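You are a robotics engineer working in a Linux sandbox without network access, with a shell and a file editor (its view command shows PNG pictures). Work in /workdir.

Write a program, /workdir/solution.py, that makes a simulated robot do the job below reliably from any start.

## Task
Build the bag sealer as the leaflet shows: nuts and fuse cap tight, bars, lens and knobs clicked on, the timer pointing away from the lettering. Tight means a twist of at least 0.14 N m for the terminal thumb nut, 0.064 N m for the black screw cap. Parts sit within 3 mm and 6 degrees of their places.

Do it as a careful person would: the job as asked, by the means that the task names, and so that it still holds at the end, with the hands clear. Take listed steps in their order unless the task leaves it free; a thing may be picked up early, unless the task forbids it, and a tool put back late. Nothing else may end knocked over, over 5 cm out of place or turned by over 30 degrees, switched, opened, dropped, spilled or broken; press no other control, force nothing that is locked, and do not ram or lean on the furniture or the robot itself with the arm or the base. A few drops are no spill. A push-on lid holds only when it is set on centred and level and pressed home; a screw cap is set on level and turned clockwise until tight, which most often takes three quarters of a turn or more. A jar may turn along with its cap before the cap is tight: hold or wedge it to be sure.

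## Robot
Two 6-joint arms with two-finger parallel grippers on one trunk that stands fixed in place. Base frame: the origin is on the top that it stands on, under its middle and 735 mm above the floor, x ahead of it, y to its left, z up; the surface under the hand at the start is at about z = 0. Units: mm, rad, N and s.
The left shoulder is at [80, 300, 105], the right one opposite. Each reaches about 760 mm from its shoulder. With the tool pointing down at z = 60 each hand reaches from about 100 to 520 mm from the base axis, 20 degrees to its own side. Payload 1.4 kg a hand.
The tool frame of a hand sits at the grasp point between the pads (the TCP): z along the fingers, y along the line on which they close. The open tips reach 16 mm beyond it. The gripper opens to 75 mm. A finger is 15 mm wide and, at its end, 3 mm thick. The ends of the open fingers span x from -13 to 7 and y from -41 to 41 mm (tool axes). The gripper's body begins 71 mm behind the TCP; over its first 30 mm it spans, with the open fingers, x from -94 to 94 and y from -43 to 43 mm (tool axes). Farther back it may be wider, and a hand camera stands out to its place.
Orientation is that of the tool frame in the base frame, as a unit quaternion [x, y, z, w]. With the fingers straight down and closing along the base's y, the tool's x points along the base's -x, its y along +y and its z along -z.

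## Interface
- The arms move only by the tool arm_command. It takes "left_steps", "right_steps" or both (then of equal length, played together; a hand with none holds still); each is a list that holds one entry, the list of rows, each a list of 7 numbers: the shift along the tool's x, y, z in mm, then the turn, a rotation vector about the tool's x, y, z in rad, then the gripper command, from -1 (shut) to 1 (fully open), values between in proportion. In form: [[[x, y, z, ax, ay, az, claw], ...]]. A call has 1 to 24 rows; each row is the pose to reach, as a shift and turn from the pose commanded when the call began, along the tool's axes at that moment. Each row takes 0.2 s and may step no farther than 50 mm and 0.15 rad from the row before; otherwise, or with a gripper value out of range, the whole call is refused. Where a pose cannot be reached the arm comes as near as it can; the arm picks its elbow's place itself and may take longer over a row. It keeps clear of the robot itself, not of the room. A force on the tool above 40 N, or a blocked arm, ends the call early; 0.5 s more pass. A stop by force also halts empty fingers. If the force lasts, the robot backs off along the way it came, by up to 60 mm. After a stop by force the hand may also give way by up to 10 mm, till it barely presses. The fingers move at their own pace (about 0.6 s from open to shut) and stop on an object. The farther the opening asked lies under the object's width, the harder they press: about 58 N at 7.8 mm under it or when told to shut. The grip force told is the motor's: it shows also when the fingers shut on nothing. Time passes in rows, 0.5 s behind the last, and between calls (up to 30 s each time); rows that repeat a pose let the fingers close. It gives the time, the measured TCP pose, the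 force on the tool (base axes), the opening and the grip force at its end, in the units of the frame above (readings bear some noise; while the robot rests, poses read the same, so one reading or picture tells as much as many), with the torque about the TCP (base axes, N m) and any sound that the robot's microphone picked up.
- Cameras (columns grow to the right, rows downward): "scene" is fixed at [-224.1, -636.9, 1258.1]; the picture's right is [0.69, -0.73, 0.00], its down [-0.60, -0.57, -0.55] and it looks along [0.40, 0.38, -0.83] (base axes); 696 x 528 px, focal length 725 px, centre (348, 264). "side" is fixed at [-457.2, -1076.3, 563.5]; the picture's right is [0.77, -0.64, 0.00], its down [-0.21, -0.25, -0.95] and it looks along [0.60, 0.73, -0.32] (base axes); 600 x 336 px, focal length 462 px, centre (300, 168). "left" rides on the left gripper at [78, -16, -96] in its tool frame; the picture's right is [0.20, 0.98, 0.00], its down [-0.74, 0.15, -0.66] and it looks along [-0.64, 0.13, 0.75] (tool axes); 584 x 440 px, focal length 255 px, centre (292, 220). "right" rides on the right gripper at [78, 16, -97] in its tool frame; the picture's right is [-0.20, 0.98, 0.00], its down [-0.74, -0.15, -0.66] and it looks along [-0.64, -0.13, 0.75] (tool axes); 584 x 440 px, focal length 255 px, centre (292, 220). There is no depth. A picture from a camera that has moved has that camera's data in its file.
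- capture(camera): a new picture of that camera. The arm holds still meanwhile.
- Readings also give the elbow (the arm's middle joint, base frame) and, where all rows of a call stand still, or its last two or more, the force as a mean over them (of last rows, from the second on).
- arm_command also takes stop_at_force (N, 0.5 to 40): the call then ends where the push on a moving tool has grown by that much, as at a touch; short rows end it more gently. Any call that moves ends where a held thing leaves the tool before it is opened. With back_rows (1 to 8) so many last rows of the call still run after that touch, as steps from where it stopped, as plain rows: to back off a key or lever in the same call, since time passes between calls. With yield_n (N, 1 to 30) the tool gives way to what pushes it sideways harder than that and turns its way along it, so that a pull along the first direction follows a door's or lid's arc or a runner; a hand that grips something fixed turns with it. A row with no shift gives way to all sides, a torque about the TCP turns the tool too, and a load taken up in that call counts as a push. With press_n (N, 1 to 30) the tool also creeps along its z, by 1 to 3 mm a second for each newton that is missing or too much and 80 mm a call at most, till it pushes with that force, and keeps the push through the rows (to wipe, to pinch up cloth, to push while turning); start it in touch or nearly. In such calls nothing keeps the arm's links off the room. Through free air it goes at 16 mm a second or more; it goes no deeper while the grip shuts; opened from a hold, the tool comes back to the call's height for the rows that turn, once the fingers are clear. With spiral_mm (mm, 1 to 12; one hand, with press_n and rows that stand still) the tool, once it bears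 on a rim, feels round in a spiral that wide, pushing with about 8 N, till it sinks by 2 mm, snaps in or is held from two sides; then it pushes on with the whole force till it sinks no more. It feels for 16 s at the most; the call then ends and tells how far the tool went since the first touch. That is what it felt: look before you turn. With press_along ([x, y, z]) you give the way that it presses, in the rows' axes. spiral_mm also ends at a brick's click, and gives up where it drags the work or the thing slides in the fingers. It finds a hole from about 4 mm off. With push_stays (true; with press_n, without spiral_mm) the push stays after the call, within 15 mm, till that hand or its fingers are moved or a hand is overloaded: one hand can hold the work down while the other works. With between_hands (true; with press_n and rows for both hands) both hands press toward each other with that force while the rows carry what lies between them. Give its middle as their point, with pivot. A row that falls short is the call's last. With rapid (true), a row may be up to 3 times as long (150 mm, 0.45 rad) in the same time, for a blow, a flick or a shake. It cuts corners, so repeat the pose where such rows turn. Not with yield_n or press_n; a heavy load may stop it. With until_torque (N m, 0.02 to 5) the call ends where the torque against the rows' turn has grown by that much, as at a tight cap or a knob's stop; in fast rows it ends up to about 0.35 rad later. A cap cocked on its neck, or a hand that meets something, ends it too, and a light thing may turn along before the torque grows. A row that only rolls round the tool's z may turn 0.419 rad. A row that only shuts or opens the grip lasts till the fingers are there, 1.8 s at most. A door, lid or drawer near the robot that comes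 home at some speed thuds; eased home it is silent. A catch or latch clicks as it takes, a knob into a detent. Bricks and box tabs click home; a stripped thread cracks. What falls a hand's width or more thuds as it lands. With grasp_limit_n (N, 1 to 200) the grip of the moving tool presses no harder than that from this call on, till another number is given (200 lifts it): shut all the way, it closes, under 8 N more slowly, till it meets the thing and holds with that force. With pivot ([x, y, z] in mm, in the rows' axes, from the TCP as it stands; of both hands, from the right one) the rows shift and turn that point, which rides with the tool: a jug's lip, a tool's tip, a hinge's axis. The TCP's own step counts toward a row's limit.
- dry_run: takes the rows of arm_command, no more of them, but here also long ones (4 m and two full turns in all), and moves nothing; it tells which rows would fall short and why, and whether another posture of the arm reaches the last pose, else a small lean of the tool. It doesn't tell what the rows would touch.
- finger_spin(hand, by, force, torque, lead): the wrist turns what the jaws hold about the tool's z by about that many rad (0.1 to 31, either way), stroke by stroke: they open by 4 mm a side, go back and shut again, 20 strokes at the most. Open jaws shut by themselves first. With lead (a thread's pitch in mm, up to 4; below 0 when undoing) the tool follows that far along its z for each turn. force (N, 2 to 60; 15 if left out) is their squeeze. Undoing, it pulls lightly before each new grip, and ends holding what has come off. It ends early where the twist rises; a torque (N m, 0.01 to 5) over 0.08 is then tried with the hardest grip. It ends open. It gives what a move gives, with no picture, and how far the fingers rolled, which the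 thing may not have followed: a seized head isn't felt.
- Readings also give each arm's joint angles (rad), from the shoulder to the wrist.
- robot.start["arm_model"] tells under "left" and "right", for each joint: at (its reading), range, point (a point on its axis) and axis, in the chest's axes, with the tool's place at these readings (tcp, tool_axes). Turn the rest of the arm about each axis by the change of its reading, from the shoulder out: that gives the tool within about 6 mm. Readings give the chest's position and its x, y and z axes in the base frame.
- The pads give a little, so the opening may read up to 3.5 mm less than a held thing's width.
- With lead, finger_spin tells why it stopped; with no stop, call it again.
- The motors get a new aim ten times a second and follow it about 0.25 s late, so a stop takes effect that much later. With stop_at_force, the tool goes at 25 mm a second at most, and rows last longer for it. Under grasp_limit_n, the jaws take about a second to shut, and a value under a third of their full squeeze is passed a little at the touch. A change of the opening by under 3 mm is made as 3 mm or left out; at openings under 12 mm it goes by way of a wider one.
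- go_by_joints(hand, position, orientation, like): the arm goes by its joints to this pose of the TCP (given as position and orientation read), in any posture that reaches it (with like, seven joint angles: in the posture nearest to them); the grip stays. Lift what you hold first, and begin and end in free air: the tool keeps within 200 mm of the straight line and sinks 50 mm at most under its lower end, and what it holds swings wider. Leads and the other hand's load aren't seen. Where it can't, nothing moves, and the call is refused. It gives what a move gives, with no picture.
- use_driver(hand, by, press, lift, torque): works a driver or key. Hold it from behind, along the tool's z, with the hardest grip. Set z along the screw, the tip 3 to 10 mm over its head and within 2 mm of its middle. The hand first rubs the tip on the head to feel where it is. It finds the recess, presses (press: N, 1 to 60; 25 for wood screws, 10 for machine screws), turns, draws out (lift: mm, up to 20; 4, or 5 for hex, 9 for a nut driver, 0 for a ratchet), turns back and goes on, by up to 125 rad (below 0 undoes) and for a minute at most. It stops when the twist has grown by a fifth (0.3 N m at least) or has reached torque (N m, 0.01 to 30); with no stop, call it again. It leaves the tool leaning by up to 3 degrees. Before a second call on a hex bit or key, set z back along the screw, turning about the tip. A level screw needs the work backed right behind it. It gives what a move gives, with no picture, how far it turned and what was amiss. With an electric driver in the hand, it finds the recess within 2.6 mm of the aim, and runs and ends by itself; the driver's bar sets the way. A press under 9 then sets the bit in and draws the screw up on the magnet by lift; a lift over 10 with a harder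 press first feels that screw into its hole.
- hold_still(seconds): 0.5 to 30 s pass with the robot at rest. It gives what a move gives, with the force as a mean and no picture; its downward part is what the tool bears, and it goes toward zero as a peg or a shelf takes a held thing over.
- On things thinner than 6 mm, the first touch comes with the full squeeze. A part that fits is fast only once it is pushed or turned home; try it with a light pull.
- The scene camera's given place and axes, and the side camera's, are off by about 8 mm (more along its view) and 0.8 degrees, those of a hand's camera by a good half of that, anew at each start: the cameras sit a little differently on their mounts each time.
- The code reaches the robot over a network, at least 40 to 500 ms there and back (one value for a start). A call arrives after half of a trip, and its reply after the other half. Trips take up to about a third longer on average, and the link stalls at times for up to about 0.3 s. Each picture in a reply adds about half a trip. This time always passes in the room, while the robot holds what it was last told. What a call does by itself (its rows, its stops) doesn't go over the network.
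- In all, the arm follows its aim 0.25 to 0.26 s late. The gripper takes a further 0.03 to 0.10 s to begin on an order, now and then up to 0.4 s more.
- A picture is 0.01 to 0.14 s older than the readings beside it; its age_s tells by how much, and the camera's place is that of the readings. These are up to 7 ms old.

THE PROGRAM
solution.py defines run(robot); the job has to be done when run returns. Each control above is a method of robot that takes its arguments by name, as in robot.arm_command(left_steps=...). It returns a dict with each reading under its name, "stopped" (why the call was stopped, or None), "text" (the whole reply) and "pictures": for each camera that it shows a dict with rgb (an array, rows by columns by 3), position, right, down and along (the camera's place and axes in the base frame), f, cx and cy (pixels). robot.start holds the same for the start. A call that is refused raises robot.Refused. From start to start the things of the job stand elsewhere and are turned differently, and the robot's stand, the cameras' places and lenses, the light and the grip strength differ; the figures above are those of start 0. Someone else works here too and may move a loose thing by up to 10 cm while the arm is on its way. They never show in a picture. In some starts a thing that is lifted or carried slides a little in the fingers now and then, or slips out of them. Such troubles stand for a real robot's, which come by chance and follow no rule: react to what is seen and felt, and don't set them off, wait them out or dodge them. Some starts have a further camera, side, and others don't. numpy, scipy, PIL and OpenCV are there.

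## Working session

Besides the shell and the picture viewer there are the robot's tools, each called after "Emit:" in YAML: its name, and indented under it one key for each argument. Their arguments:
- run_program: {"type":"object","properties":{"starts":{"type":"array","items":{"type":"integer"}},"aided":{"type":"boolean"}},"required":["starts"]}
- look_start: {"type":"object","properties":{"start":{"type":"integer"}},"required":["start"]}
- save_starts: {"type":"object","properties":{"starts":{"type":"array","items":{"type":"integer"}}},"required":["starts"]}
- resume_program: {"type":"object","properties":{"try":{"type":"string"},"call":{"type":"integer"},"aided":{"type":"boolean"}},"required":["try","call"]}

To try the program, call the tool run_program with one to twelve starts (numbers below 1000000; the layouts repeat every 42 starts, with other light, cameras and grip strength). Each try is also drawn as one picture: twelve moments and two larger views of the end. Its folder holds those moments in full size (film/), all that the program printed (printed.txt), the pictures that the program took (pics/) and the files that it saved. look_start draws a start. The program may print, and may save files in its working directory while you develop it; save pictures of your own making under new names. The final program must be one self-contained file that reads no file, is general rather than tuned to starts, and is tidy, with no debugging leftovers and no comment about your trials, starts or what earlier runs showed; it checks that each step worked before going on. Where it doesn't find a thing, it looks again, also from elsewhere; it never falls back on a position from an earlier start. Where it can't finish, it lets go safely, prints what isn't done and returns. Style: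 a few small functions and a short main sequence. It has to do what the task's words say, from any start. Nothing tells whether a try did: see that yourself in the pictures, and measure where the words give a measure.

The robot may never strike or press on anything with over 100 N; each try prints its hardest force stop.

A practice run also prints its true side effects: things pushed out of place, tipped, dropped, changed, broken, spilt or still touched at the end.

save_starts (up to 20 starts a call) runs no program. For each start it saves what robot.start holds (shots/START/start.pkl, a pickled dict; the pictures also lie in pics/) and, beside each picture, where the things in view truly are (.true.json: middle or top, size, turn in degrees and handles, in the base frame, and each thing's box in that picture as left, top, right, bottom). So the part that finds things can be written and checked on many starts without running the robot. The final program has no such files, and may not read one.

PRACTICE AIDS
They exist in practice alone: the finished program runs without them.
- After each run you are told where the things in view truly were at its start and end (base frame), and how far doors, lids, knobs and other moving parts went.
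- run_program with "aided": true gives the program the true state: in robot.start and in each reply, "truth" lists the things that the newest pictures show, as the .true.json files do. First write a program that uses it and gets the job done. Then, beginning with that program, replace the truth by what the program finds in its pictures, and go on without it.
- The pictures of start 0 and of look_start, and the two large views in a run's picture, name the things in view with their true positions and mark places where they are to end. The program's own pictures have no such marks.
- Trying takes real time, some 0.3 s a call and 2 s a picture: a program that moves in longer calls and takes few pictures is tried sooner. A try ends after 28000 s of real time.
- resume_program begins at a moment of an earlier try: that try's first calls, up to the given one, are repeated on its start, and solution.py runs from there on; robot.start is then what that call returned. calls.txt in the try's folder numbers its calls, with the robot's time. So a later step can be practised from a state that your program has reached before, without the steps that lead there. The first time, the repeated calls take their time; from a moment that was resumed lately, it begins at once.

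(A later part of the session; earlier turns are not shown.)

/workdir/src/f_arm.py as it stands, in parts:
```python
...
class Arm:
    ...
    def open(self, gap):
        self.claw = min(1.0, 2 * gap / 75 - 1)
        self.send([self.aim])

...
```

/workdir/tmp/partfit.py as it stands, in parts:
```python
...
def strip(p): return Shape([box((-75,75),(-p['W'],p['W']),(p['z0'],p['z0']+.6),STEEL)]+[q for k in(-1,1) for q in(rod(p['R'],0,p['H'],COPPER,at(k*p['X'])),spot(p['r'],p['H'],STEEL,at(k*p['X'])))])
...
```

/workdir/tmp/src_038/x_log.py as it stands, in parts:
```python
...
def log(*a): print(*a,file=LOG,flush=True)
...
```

View /workdir/tmp/m.png

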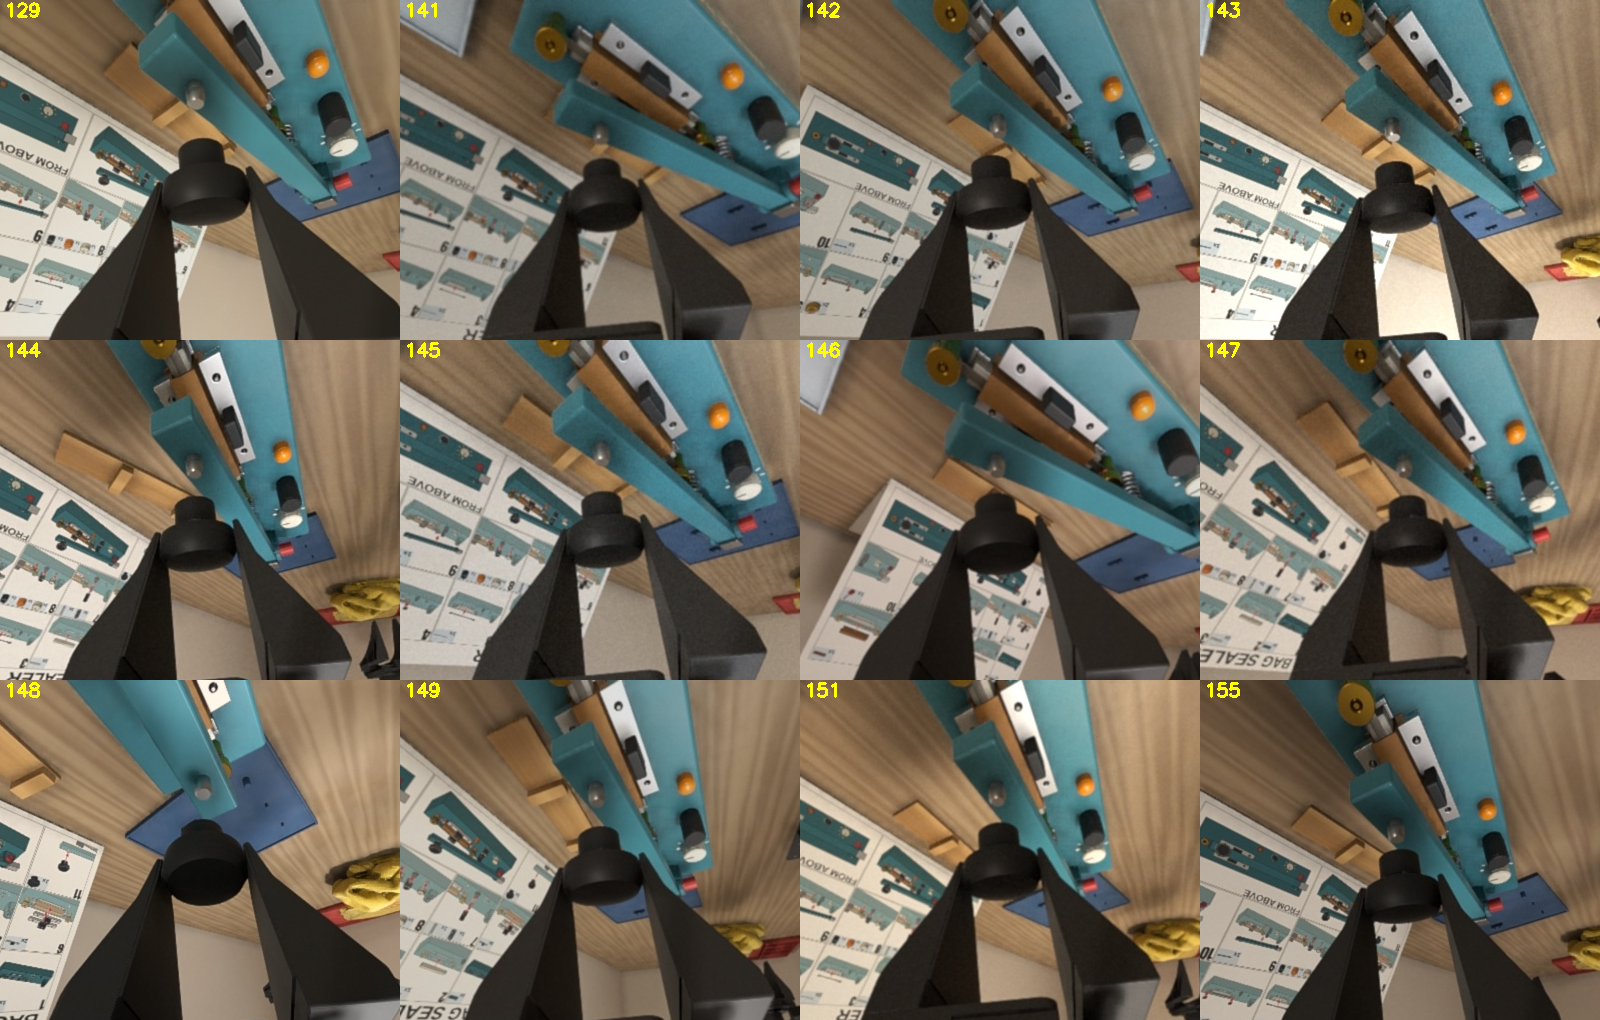

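```bash
cd /workdir && python3 - <<'E'
import re
for s in (129,141,142,143,144,145,146,147,148,149,151,155):
    out=[];cur=None
    for l in open(f'runs/038_start{s}/log.txt'):
        if l.startswith('stroke '): cur=[]; out.append(cur)
        m=re.match(r'  stroke (\w+) gap \S+ \S+ torque \[.*, (\S+)\] F',l)
        if m: cur.append(('*' if m[1]=='True' else '')+m[2])
    print(s,' | '.join('%d: '%len(c)+' '.join(c[-5:]) for c in out))
E
awk '/^== cap/{f=1} /^== lever/{f=0} f' runs/038_start142/log.txt | grep -v "^    [a-z]* -\?0\.\|down\|still\|dry\|bore\|calib\|way\|^tray\|^body\|leaflet\|settled\|locate\|measure" | cut -c1-150 | tail -42
```

```text
129 17: 0.23 0.25 *0.32 *0.34 *0.34 | 15: 0.09 0.1 *0.45 *0.47 *0.49 | 7: 0.06 0.09 *0.38 *0.4 *0.41
141 15: 0.05 0.06 *0.48 *0.39 *0.33 | 15: 0.09 0.11 *0.48 *0.49 *0.55 | 7: 0.08 0.07 *0.39 *0.39 *0.38
142 15: 0.1 0.04 *0.41 *0.46 *0.48 | 15: 0.07 0.09 *0.5 *0.57 *0.59 | 7: 0.1 0.06 *0.3 *0.29 *0.35 | 3: *0.33 *0.31 *0.02
143 18: 0.23 0.2 0.23 *0.3 *0.31 | 15: 0.07 0.06 *0.33 *0.33 *-0.08 | 7: 0.08 0.09 *0.26 *0.27 *0.29
144 15: 0.13 0.12 *0.35 *0.39 *0.08 | 15: 0.14 0.1 *0.6 *0.46 *0.4 | 7: 0.06 0.13 *0.47 *0.57 *0.45
145 15: 0.09 0.06 *0.28 *0.36 *0.37 | 15: 0.09 0.11 *0.54 *0.51 *0.45 | 7: 0.09 0.07 *0.26 *0.24 *0.26
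146 16: 0.06 *0.28 0.25 *0.29 *0.32 | 15: 0.07 0.08 *0.47 *0.54 *0.49 | 7: 0.06 0.06 *0.53 *0.63 *0.51
147 19: 0.22 0.13 0.25 0.21 *0.29 | 16: 0.06 0.23 *0.36 *0.37 *0.38 | 7: 0.11 0.09 *0.32 *0.33 *0.32
148 15: 0.07 0.11 *0.29 *0.33 *0.4 | 15: 0.05 0.08 *0.51 *0.51 *0.51 | 7: 0.1 0.1 *0.41 *0.37 *0.44
149 19: 0.23 0.2 0.22 0.25 *0.3 | 15: 0.07 0.08 *0.48 *0.52 *0.49 | 7: 0.06 0.09 *0.34 *0.31 *0.33
151 18: 0.21 0.23 0.24 *0.3 *0.3 | 15: 0.03 0.04 *0.49 *0.54 *0.6 | 7: 0.09 0.13 *0.46 *0.43 *-0.02
155 15: 0.12 0.09 *0.43 *0.5 *0.57 | 16: 0.08 *0.49 *0.27 0.23 *0.27 | 7: 0.09 0.14 *0.3 *0.29 *0.3
== cap t 1886.9 cpu 239
plan cap right take 0.4 on 0.9 direct 1.2 spots 0 contact [ 0  0 20] tilt -15.0 inset 7
    see h40 [68.8] [ 0.5  1.5 -1.1  0.1  0.4  0. ] miss [ 9.1  2.1 39.8 -0.3  0.2  0.1]
    see h14 [69.9 71.8] [ 0.4  1.5 -1.2  0.1  0.4 -0. ] miss [ 3.9 -0.3 14.4  0.1  0.2  0.5]
    see h0 [71.1 73.9 71.5] [ 0.8  1.5 -0.9 -0.1  0.2  0. ] miss [-0.3 -0.2  0.1  0.2 -0.3  0. ]
  gap 21.8 width 23 30.7
  miss [-0.3 -1.1  1.2] tilt 0.3 t 1925.1
  miss [0.1 0.  1.3] tilt 0.8 t 1930.1
  lined [-0.   0.1 30.7] tilt 1.0  F [ 5.3 -0.1  3. ] gap 21.8
  entered [-0.5  0.1 23.7] tilt 1.0  F [-4.3 -0.5 -0.8] gap 21.8
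  slid [-0.6 -0.3 16.1] tilt 0.4  F [-1.5 -0.1 -1.1] gap 21.8
  slid [ 0.5 -0.1 10.2] tilt 0.1  F [2.6 0.2 1.9] gap 21.8
  slid [ 0.7 -0.1  4.4] tilt 0.3  F [ 3.1 -0.   1.2] gap 21.8
  looked [ 1.3 -0.8  3.9] tilt 0.5  F [ 3.1 -0.   1.2] gap 21.8
  inspect 0.51 0.67 [-0.5 -0.   5.3 -1.  -0.9  0.1] [ 1.3 -0.3  3.2 -0.8 -3.8  0.4]
stroke left 180.0 lean 0
  stroke False gap 21.8 32.4 torque [-0.04, -0.23, 0.1] F [2.9, -3.7, 1.7] lag [  4.7 -19.4  18.5  -2.2   2.1 -49.4] t 1977.6
  stroke False gap 21.8 31.2 torque [-0.03, -0.05, 0.04] F [4.2, -3.9, 2.0] lag [  8.4 -17.8  21.9  -8.8   0.3 -45.7] t 1994.3
  stroke False gap 21.8 32.0 torque [-0.21, -0.26, 0.1] F [2.8, -4.0, 1.6] lag [  2.6 -17.9  17.3  -0.5   2.3 -44.4] t 2013.1
  stroke False gap 21.8 30.8 torque [-0.08, -0.02, 0.06] F [3.9, -3.9, 2.3] lag [  8.  -17.   17.   -2.7   2.  -46.3] t 2031.9
  stroke True gap 22.2 32.8 torque [-0.07, -0.06, 0.3] F [3.0, -4.1, 2.8] lag [ 11.6 -11.   14.4   5.9   8.5 -74.6] t 2048.5
  stroke True gap 22.2 32.8 torque [-0.03, -0.05, 0.29] F [3.0, -4.2, 3.7] lag [  9.3  -7.7  18.    3.4   6.7 -76.9] t 2064.9
  stroke True gap 22.2 33.1 torque [-0.06, 0.0, 0.35] F [3.1, -3.3, 2.5] lag [  8.1 -14.7  14.8   7.6   6.2 -78. ] t 2083.5
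  inspect 0.57 0.65 [ 0.1  0.2  0.2  0.2 -0.7 -0.1] [ 3.   1.   2.5  0.6 -3.6 -0.6]
TROUBLE the cap does not come tight
stroke left 180.0 lean 0
  stroke True gap 22.2 32.2 torque [-0.01, -0.08, 0.33] F [1.6, -4.0, 3.5] lag [  7.9 -10.7  20.5   0.    8.2 -77.2] t 2292.8
  stroke True gap 22.2 33.7 torque [0.06, 0.01, 0.31] F [3.0, -4.2, 2.6] lag [ 10.9 -13.9  14.7   3.5   2.  -76.8] t 2309.2
  stroke True gap 0.0 42.3 torque [0.03, -0.03, 0.02] F [0.2, -0.4, 0.5] lag [-0.9 -0.7  0.9 -0.3  1.9 -1. ] t 2329.7
  inspect 0.58 0.65 [ 0.5  0.7  0.3  0.5 -1.4 -0. ] [  1.8   1.    0.9   2.3  -2.8 -60.2]
```

```bash
cd /workdir && python3 - <<'E'
import re
for s in (129,143,146,147,149,151,155):
    out=[];cur=None
    for l in open(f'runs/038_start{s}/log.txt'):
        if l.startswith('stroke '): cur=[l.strip()[7:]+':']; out.append(cur)
        m=re.match(r'  stroke (\w+) gap (\S+) (\S+) torque \[.*, (\S+)\] F.*lag \[.* (\S+)\]',l)
        if m: cur.append(('*' if m[1]=='True' else '')+m[4][1:]+'/%.0f'%-float(m[5].replace('-','-'))); last=(m[2],m[3])
    print(s,' '.join(out[1 if s==155 else 0]))
E
grep "^  stroke" runs/038_start147/log.txt | sed -n 11,19p | cut -c1-160;  grep "^  stroke" runs/038_start147/log.txt | sed -n 32,35p | cut -c1-160
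```

```text
129 left 180.0 lean 22: .06/44 .1/50 .08/32 .06/32 .09/41 .09/46 .09/49 .03/48 .07/30 .07/42 .07/48 .23/62 .25/66 *.32/67 *.34/70 *.34/78
143 left 180.0 lean 23: .1/36 .09/53 .09/49 .08/50 .07/54 .09/57 .13/57 .14/29 .08/47 .09/54 .1/37 *.32/72 .23/67 .2/41 .23/69 *.3/69
146 right 180.0 lean 0: .06/-38 .08/-38 .06/-40 .09/-42 .09/-43 .1/-38 .07/-44 .06/-46 *.28/-63 .25/-64 *.29/-68 *.32/-72
147 left 180.0 lean 23: .02/47 .07/46 .09/42 .02/44 .06/48 .04/40 .11/46 .06/36 .08/44 .07/49 .09/34 *.29/60 .22/60 .13/56 .25/66 .21/63 *.29/71
149 left 180.0 lean 0: .1/36 .05/41 .06/41 .08/36 .07/40 .06/43 .11/22 .08/40 .07/32 .08/46 .04/37 *.31/69 *.26/61 .23/60 .2/63 .22/64 .25/69 *.3/68
151 left 180.0 lean 23: .07/51 .09/49 .09/44 .08/47 .12/50 .06/46 .11/50 .06/45 .09/50 .09/46 .1/53 *.53/83 .23/68 .24/72 *.3/68 *.3/51
155 right 180.0 lean 0: .11/-39 .08/-48 .09/-53 .09/-48 .08/-49 .06/-46 .08/-46 .06/-43 .06/-44 .1/-48 .08/-44 *.49/-81 *.27/-72 .23/-70 *.27/-64
  stroke False gap 19.4 51.7 torque [0.04, 0.01, 0.07] F [-4.9, 0.7, 0.0] lag [-12.1  22.  -18.6  29.  -15.3 -49.1] t 497.4
  stroke False gap 19.4 51.7 torque [0.19, 0.08, 0.09] F [-4.6, 0.8, 0.6] lag [-12.   22.4 -18.5  25.6 -14.1 -33.8] t 511.5
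  stroke True gap 19.4 52.3 torque [0.02, -0.15, 0.27] F [-5.4, 1.7, 0.4] lag [-10.5  16.2 -11.8  24.3 -16.4 -63. ] t 525.5
  stroke True gap 19.4 52.0 torque [0.04, -0.11, 0.29] F [-5.5, 0.9, 0.1] lag [ -8.4  22.4 -21.7  30.7 -14.5 -59.9] t 539.0
  stroke False gap 19.4 51.9 torque [0.04, -0.07, 0.22] F [-5.1, 1.2, -0.1] lag [ -9.6  23.7 -21.5  32.7 -18.3 -60.4] t 552.9
  stroke False gap 19.4 51.8 torque [0.06, -0.14, 0.13] F [-6.1, 2.2, -0.6] lag [ -5.6  13.6 -13.   22.5 -11.7 -55.6] t 570.4
  stroke False gap 19.8 51.9 torque [0.05, -0.09, 0.25] F [-5.7, 1.2, -0.3] lag [-10.2  19.2 -17.7  28.5 -20.1 -65.5] t 584.4
  stroke False gap 19.8 51.9 torque [0.03, -0.19, 0.21] F [-5.6, 2.3, -0.6] lag [ -8.3  15.  -14.8  24.4 -19.  -62.7] t 598.0
  stroke True gap 19.8 52.5 torque [0.06, -0.15, 0.29] F [-6.0, 2.0, 0.4] lag [ -9.8  19.7 -18.   29.9 -22.8 -71.3] t 611.5
  stroke False gap 19.8 52.0 torque [0.09, 0.04, 0.23] F [-2.6, -5.1, 0.1] lag [  0.6  27.5 -23.4  32.5  15.2  68.9] t 940.2
  stroke True gap 19.8 51.4 torque [0.18, -0.01, 0.36] F [-3.2, -6.3, 0.5] lag [  2.2  26.9 -25.1  35.6  16.2  78.9] t 956.0
  stroke True gap 19.8 52.6 torque [0.16, 0.04, 0.37] F [-3.5, -6.2, 0.1] lag [  0.6  24.4 -19.5  29.5  15.5  76.7] t 969.9
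  stroke True gap 19.8 51.5 torque [0.19, 0.04, 0.38] F [-3.2, -6.3, 0.4] lag [  2.5  27.7 -23.7  30.1  17.2  59.6] t 996.4
```

```bash
cd /workdir && python3 - <<'E'
import re,glob,numpy as np
R=[]
for f in sorted(glob.glob('runs/03[4568]_*/log.txt')):
    cur=None;part=None;k=0
    for l in open(f):
        if l.startswith('== '): part=l.split()[1]; k+=part=='nut'
        if l.startswith('stroke '): cur=[f[6:-8].replace('_start',':'),part+str(k)*(part=='nut'),l.split()[1],l.split()[2],l.split()[4],[]]; R.append(cur)
        m=re.match(r'  stroke (\w+) gap (\S+) (\S+) torque \[.*, (\S+)\] F',l)
        if m: cur[5].append((m[1]=='True',float(m[4]),float(m[2]),float(m[3])))
import collections
G=collections.defaultdict(list)
for r in R:
    S=r[5]; first=next((i for i,s in enumerate(S) if s[1]>0.19),None)
    if first is None: continue
    T=[s[1] for s in S[first:] if s[2]>5]
    G[(r[1],r[2],int(r[4])>10)].append((round(np.mean(T),2),len(S)-first,r[0],round(np.mean([s[3] for s in S]))))
for k,v in sorted(G.items()):
    v.sort(); print(k,len(v),'median',v[len(v)//2][0],[(float(a),b,c,d) for a,b,c,d in v[:5]])
E
```

```text
('cap', 'left', False) 33 median 0.32 [(0.2, 2, '34:37', 31), (0.22, 3, '35:70', 30), (0.23, 3, '34:31', 31), (0.25, 3, '38:145', 33), (0.27, 3, '35:58', 34)]
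('cap', 'left', True) 4 median 0.37 [(0.27, 3, '38:143', 30), (0.32, 3, '35:52', 34), (0.37, 2, '36:46', 35), (0.45, 3, '35:49', 34)]
('cap', 'right', False) 5 median 0.4 [(0.37, 3, '35:42', 34), (0.39, 3, '38:141', 34), (0.4, 2, '34:39', 33), (0.41, 3, '38:148', 31), (0.45, 3, '34:30', 35)]
('cap', 'right', True) 2 median 0.56 [(0.47, 3, '34:38', 31), (0.56, 3, '38:146', 32)]
('nut1', 'left', False) 11 median 0.37 [(0.25, 7, '38:149', 50), (0.3, 3, '36:48', 51), (0.32, 4, '34:37', 50), (0.33, 4, '36:56', 55), (0.34, 3, '38:145', 55)]
('nut1', 'left', True) 20 median 0.37 [(0.24, 7, '38:147', 52), (0.26, 6, '38:143', 52), (0.28, 3, '36:43', 50), (0.3, 5, '38:129', 45), (0.3, 6, '38:151', 52)]
('nut1', 'right', False) 4 median 0.34 [(0.28, 4, '34:30', 47), (0.29, 4, '38:146', 45), (0.34, 3, '38:148', 52), (0.45, 3, '36:108', 46)]
('nut1', 'right', True) 12 median 0.38 [(0.26, 6, '35:52', 46), (0.26, 7, '36:46', 51), (0.27, 4, '36:55', 47), (0.28, 3, '34:38', 50), (0.28, 5, '35:44', 51)]
('nut2', 'left', False) 2 median 0.51 [(0.4, 3, '35:49', 47), (0.51, 3, '35:69', 50)]
('nut2', 'left', True) 1 median 0.51 [(0.51, 3, '38:148', 52)]
('nut2', 'right', False) 35 median 0.42 [(0.23, 10, '34:31', 50), (0.25, 7, '35:42', 46), (0.25, 7, '35:52', 46), (0.26, 7, '35:70', 52), (0.27, 5, '34:33', 50)]
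('nut2', 'right', True) 8 median 0.41 [(0.29, 4, '36:47', 54), (0.31, 4, '34:34', 46), (0.32, 3, '36:54', 52), (0.34, 4, '38:147', 52), (0.41, 3, '34:40', 51)]
```

```bash
cd /workdir && F='^    [a-z]* -\?0\.\|down\|still\|dry\|bore\|calib\|way \|^tray\|^body\|leaflet\|settled\|locate\|^RES'; echo 143; awk '/^== strip/{f=1} /^== nut/{f=0} f' runs/038_start143/log.txt | grep -v "$F" | cut -c1-150 | tail -14; for s in 141 147; do echo $s; awk '/^== lens/{f=1} /TROUBLE/{if(f)exit} f' runs/038_start$s/log.txt | grep -v "$F" | grep -v "  miss\|see h" | cut -c1-120 | head -48; done
```

```text
143
== strip t 249.8 cpu 101
plan strip left take 0.6 on 1.2 direct 1.7 spots 0 contact [0.  0.  0.8] tilt -7.5 inset 11
    see h40 [65.8] [ 0.7  1.1  0.7 -0.  -0.4 -0.1] miss [ 4.3 -1.  39.2  0.3 -0.7 -0.2]
    see h14 [65.7 43.1] [ 0.3  1.3  0.1 -0.  -0.6 -0.2] miss [ 2.9  0.3 14.4  0.  -0.3  0.1]
    see h0 [65.7 43.5 37.7] [ 0.8  1.2 -0.2  0.  -0.7 -0. ] miss [ 0.  -1.2  1.2 -0.1 -0.2 -0. ]
  gap 5.0 width 6 16.1
  miss [0.1 0.7 3.3 0.2 1.8 1. ] tilt 1.1 t 293.0
  miss [ 1.4 -0.9  0.6  1.3 -1.5  2.2] tilt 0.8 t 302.3
  miss [ 0.  -0.1  0.9  0.  -0.   1.3] tilt 0.2 t 311.3
  lined [ 0.1  0.  20.4] tilt 0.6 yaw -0.1 F [-0.7  0.3 -0.4] gap 5.0
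  entered [-0.2  0.7 12.1] tilt 0.6 yaw 0.0 F [-3.3 -2.3 -1.6] gap 5.0
      >> stopped in row 4 (left hand): the held thing left the tool; the commanded pose is now the measured one []
TROUBLE the left arm was stopped: stopped in row 4 (left hand): the held thing left the tool; the commanded pose is now the measured one
141
== lens t 1324.7 cpu 158
plan lens right take 0.5 on 0.7 direct 1.2 spots 0 contact [0 0 9] tilt -7.5 inset 11
  gap 15.0 width 15.5 38.0
  lined [ 0.8  0.3 14.7] tilt 1.1  F [ 0.8 -0.7 -0.2] gap 15.0
  entered [ 0.1 -0.6  6.4] tilt 0.4  F [-1.2 -0.6  1.3] gap 15.0
  slid [1.5 0.4 1.2] tilt 0.1  F [ 1.1  0.  -0.5] gap 15.0
  looked [0.5 0.1 1.5] tilt 0.7  F [ 1.1  0.  -0.5] gap 15.0
  push 10 [ 0.1  0.8 -0.1] tilt 0.9  F [-1.7  0.7  8.1] gap 15.0
  push 14 [-0.2  0.  -0.6] tilt 1.0  F [-1.7 -0.1 11.8] gap 15.0
  push 18 [ 0.1 -0.5 -1.5] tilt 1.0  F [ 0.9 -1.2 17.7] gap 15.0
  push 22 [-0.1 -1.  -1.8] tilt 1.0  F [ 0.2  1.  22.1] gap 15.0
  push 26 [-2.  -0.6 -3.4] tilt 1.4  F [ 1.3  0.6 25.4] gap 15.0
  push 30 [-2.5 -0.4 -5.7] tilt 1.9  F [ 3.2 -0.1 28.6] gap 15.0
  push 34 [-2.6  0.2 -6.9] tilt 1.9  F [ 0.9  0.6 33.1] gap 15.0
  push 38 [-2.8 -0.2 -7.2] tilt 2.0  F [ 1.3  0.8 38. ] gap 15.0
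  relaxed [ 0.6 -0.7 -0.8] tilt 0.4  F [ 0.3 -0.4  1.1] gap 15.0
  lined [ 0.4 -0.3 15.2] tilt 0.1  F [-0.7  0.4  0. ] gap 15.0
  entered [-0.5 -0.8  5.4] tilt 2.0  F [-4.1  0.5 -0.5] gap 15.0
  slid [0.1 0.2 2. ] tilt 0.1  F [0.1 0.5 0.2] gap 15.0
  looked [0.4 0.  2.4] tilt 0.6  F [0.1 0.5 0.2] gap 15.0
  push 10 [ 0.5  0.3 -0.3] tilt 0.9  F [-1.5 -0.4  8.3] gap 15.0
  push 14 [ 0.   0.4 -0.7] tilt 1.0  F [-2.6  0.  13. ] gap 15.0
  push 18 [ 0.1 -0.7 -1.3] tilt 1.0  F [ 1.  -0.2 17.5] gap 15.0
  push 22 [-0.1 -0.8 -1.6] tilt 1.1  F [ 1.  -0.9 21.2] gap 15.0
  push 26 [-1.9 -0.7 -3.1] tilt 1.5  F [ 0.6  1.5 24.6] gap 15.0
  push 30 [-2.5 -0.1 -6.3] tilt 2.0  F [-0.  -0.3 27.3] gap 15.0
  push 34 [-2.6  0.3 -6.7] tilt 2.2  F [-1.3  0.9 32.5] gap 15.0
  push 38 [-2.7  0.8 -6.8] tilt 2.2  F [ 0.9 -0.3 36.3] gap 15.0
  relaxed [ 0.8 -0.6 -0.5] tilt 0.7  F [-0.8 -0.9 -0.2] gap 15.0
  lined [ 0.5  0.4 13.9] tilt 0.4  F [-0.  -0.1  0.3] gap 15.0
  entered [-0.3  0.6  5.9] tilt 1.9  F [-2.6  0.6 -0.2] gap 15.0
  slid [1.  0.2 1.5] tilt 0.2  F [-0.3  0.7  0.7] gap 15.0
  looked [0.3 0.  2. ] tilt 0.7  F [-0.3  0.7  0.7] gap 15.0
  push 10 [ 0.3  0.8 -0. ] tilt 0.9  F [ 0.1 -0.6  9.4] gap 15.0
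  push 14 [ 0.   1.  -0.4] tilt 0.9  F [-0.7  0.1 13.1] gap 15.0
  push 18 [-0.   0.9 -0.9] tilt 1.0  F [ 0.6 -0.3 16.2] gap 15.0
  push 22 [-0.1  0.4 -1.8] tilt 1.0  F [ 0.4  0.2 20.8] gap 15.0
  push 26 [-1.5  0.7 -3.4] tilt 1.3  F [ 0.5 -0.3 23.9] gap 15.0
  push 30 [-2.4  1.1 -6.2] tilt 2.0  F [ 3.4  0.3 28.5] gap 15.0
  push 34 [-2.6  1.  -6.9] tilt 2.0  F [-0.9 -0.1 33.2] gap 15.0
  push 38 [-2.8  1.2 -7.3] tilt 2.2  F [ 1.7 -0.3 37.8] gap 15.0
  relaxed [ 0.6 -0.  -0.9] tilt 0.7  F [-1.8  0.1  0.7] gap 15.0
147
== lens t 1742.5 cpu 297
plan lens right take 0.6 on 0.8 direct 1.4 spots 0 contact [0 0 9] tilt -15.0 inset 11
  gap 15.1 width 15.5 35.8
  lined [ 0.6 -0.1 15.2] tilt 0.7  F [ 0.4 -0.1 -0.2] gap 15.1
  entered [-0.4 -0.7  7.1] tilt 0.5  F [-0.4  0.5  0.9] gap 15.1
  slid [ 2.3 -2.2  3.1] tilt 0.5  F [2.2 0.6 1. ] gap 15.1
  looked [ 1.5 -0.2  3. ] tilt 0.4  F [2.2 0.6 1. ] gap 15.1
  push 10 [ 0.6  2.6 -1.5] tilt 0.2  F [-1.6 -0.2  6.2] gap 15.1
  push 14 [ 0.3  3.  -2.5] tilt 0.5  F [-1.7  0.6 12.9] gap 15.1
  push 18 [ 0.2  2.3 -3. ] tilt 0.5  F [ 1.5  0.3 19. ] gap 15.1
  push 22 [-0.4  2.4 -3.5] tilt 0.6  F [-1.6 -0.3 20.6] gap 15.1
  push 26 [-2.6  1.6 -5.9] tilt 1.1  F [-0.8  0.3 23.3] gap 15.1
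  push 30 [-3.8  3.3 -9.9] tilt 1.6  F [ 2.7  0.2 28.9] gap 15.1
  push 34 [ -4.    3.  -10.6] tilt 1.8  F [ 0.4 -0.6 34.3] gap 15.1
  push 38 [ -4.6   3.3 -11.2] tilt 1.8  F [ 1.3 -0.  37.6] gap 15.1
  relaxed [ 1.5  0.9 -1.1] tilt 0.4  F [0.5 0.3 1.5] gap 14.8
  lined [ 0.6  0.1 15.6] tilt 0.6  F [-2.5 -0.2 -2.8] gap 14.8
  entered [-0.1  1.   5.1] tilt 0.9  F [-4.1 -0.8  0.3] gap 14.8
  slid [ 1.2 -0.   1.2] tilt 0.2  F [ 2.2 -0.1  1.3] gap 14.8
    SLID 0.60 [ 2.3  0.1 -4.7  0.   1.8  0. ]
  looked [-0.7  0.2  3. ] tilt 0.8  F [ 2.2 -0.1  1.3] gap 14.8
  push 10 [-1.2  1.2  0.8] tilt 1.3  F [-0.6 -0.6  8.8] gap 14.8
  push 14 [-1.7  0.2 -0.2] tilt 1.4  F [-3.3 -0.3 12.2] gap 14.8
  push 18 [-2.6  0.8 -0.7] tilt 1.5  F [-3.5 -0.2 16.6] gap 14.8
  push 22 [-3.1  0.1 -1.3] tilt 1.8  F [-1.4 -0.5 20.7] gap 14.8
  push 26 [-5.3 -0.1 -4.4] tilt 2.4  F [-2.2 -0.4 23.1] gap 14.8
  push 30 [-6.2  0.1 -7.6] tilt 2.9  F [-1.2 -0.3 27.1] gap 14.8
  push 34 [-6.7  0.3 -8.2] tilt 3.1  F [-2.8  0.3 32.3] gap 14.8
      >> stopped in row 4 (right hand): the arm was blocked (hand on something outside); the commanded pose is now the m
    UNSETTLED 0.6 [-1.] extra [[0, 0, 0, 0, 1, 0], [0, 0, 0, 0, 0, 0], [-7, -8, -8, -14, -4, -4], [-2, -12, -8, -12, -2,
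    UNSETTLED 1.3 [-1.] extra [[0, 0, 0, 0, 3, 0], [0, 0, 0, 0, 0, 0], [-7, -8, -8, -13, -4, -4], [-2, -12, -8, -12, -7,
  lined [ 0.8  0.3 15.1] tilt 1.1  F [-0.6  0.4 -0.1] gap 14.8
  entered [-0.4  0.6  8.2] tilt 0.0  F [-2.3  0.3  0.8] gap 14.8
  slid [-0.7  0.4  2.5] tilt 0.6  F [2.6 1.3 0.8] gap 14.8
  looked [-0.2 -0.1  2.2] tilt 0.5  F [2.6 1.3 0.8] gap 14.8
  push 10 [-0.7  0.5  0.8] tilt 0.8  F [-2.5 -0.2  8.6] gap 14.8
  push 14 [-1.4  0.4  0.3] tilt 0.9  F [-0.4  0.5 13.8] gap 14.8
  push 18 [-1.9 -0.1 -0.2] tilt 1.2  F [ 0.1  0.4 17.8] gap 14.8
  push 22 [-2.6 -1.  -1.1] tilt 1.3  F [-1.9  0.3 20.7] gap 14.8
  push 26 [-5.  -0.3 -5. ] tilt 2.1  F [-0.8  0.1 24.5] gap 14.8
  push 30 [-5.9 -0.5 -7.5] tilt 2.5  F [-0.7 -0.8 28.9] gap 14.8
  push 34 [-6.4  1.1 -8. ] tilt 2.6  F [ 0.8  0.5 34.6] gap 14.8
      >> stopped in row 4 (right hand): the arm was blocked (hand on something outside); the commanded pose is now the m
```

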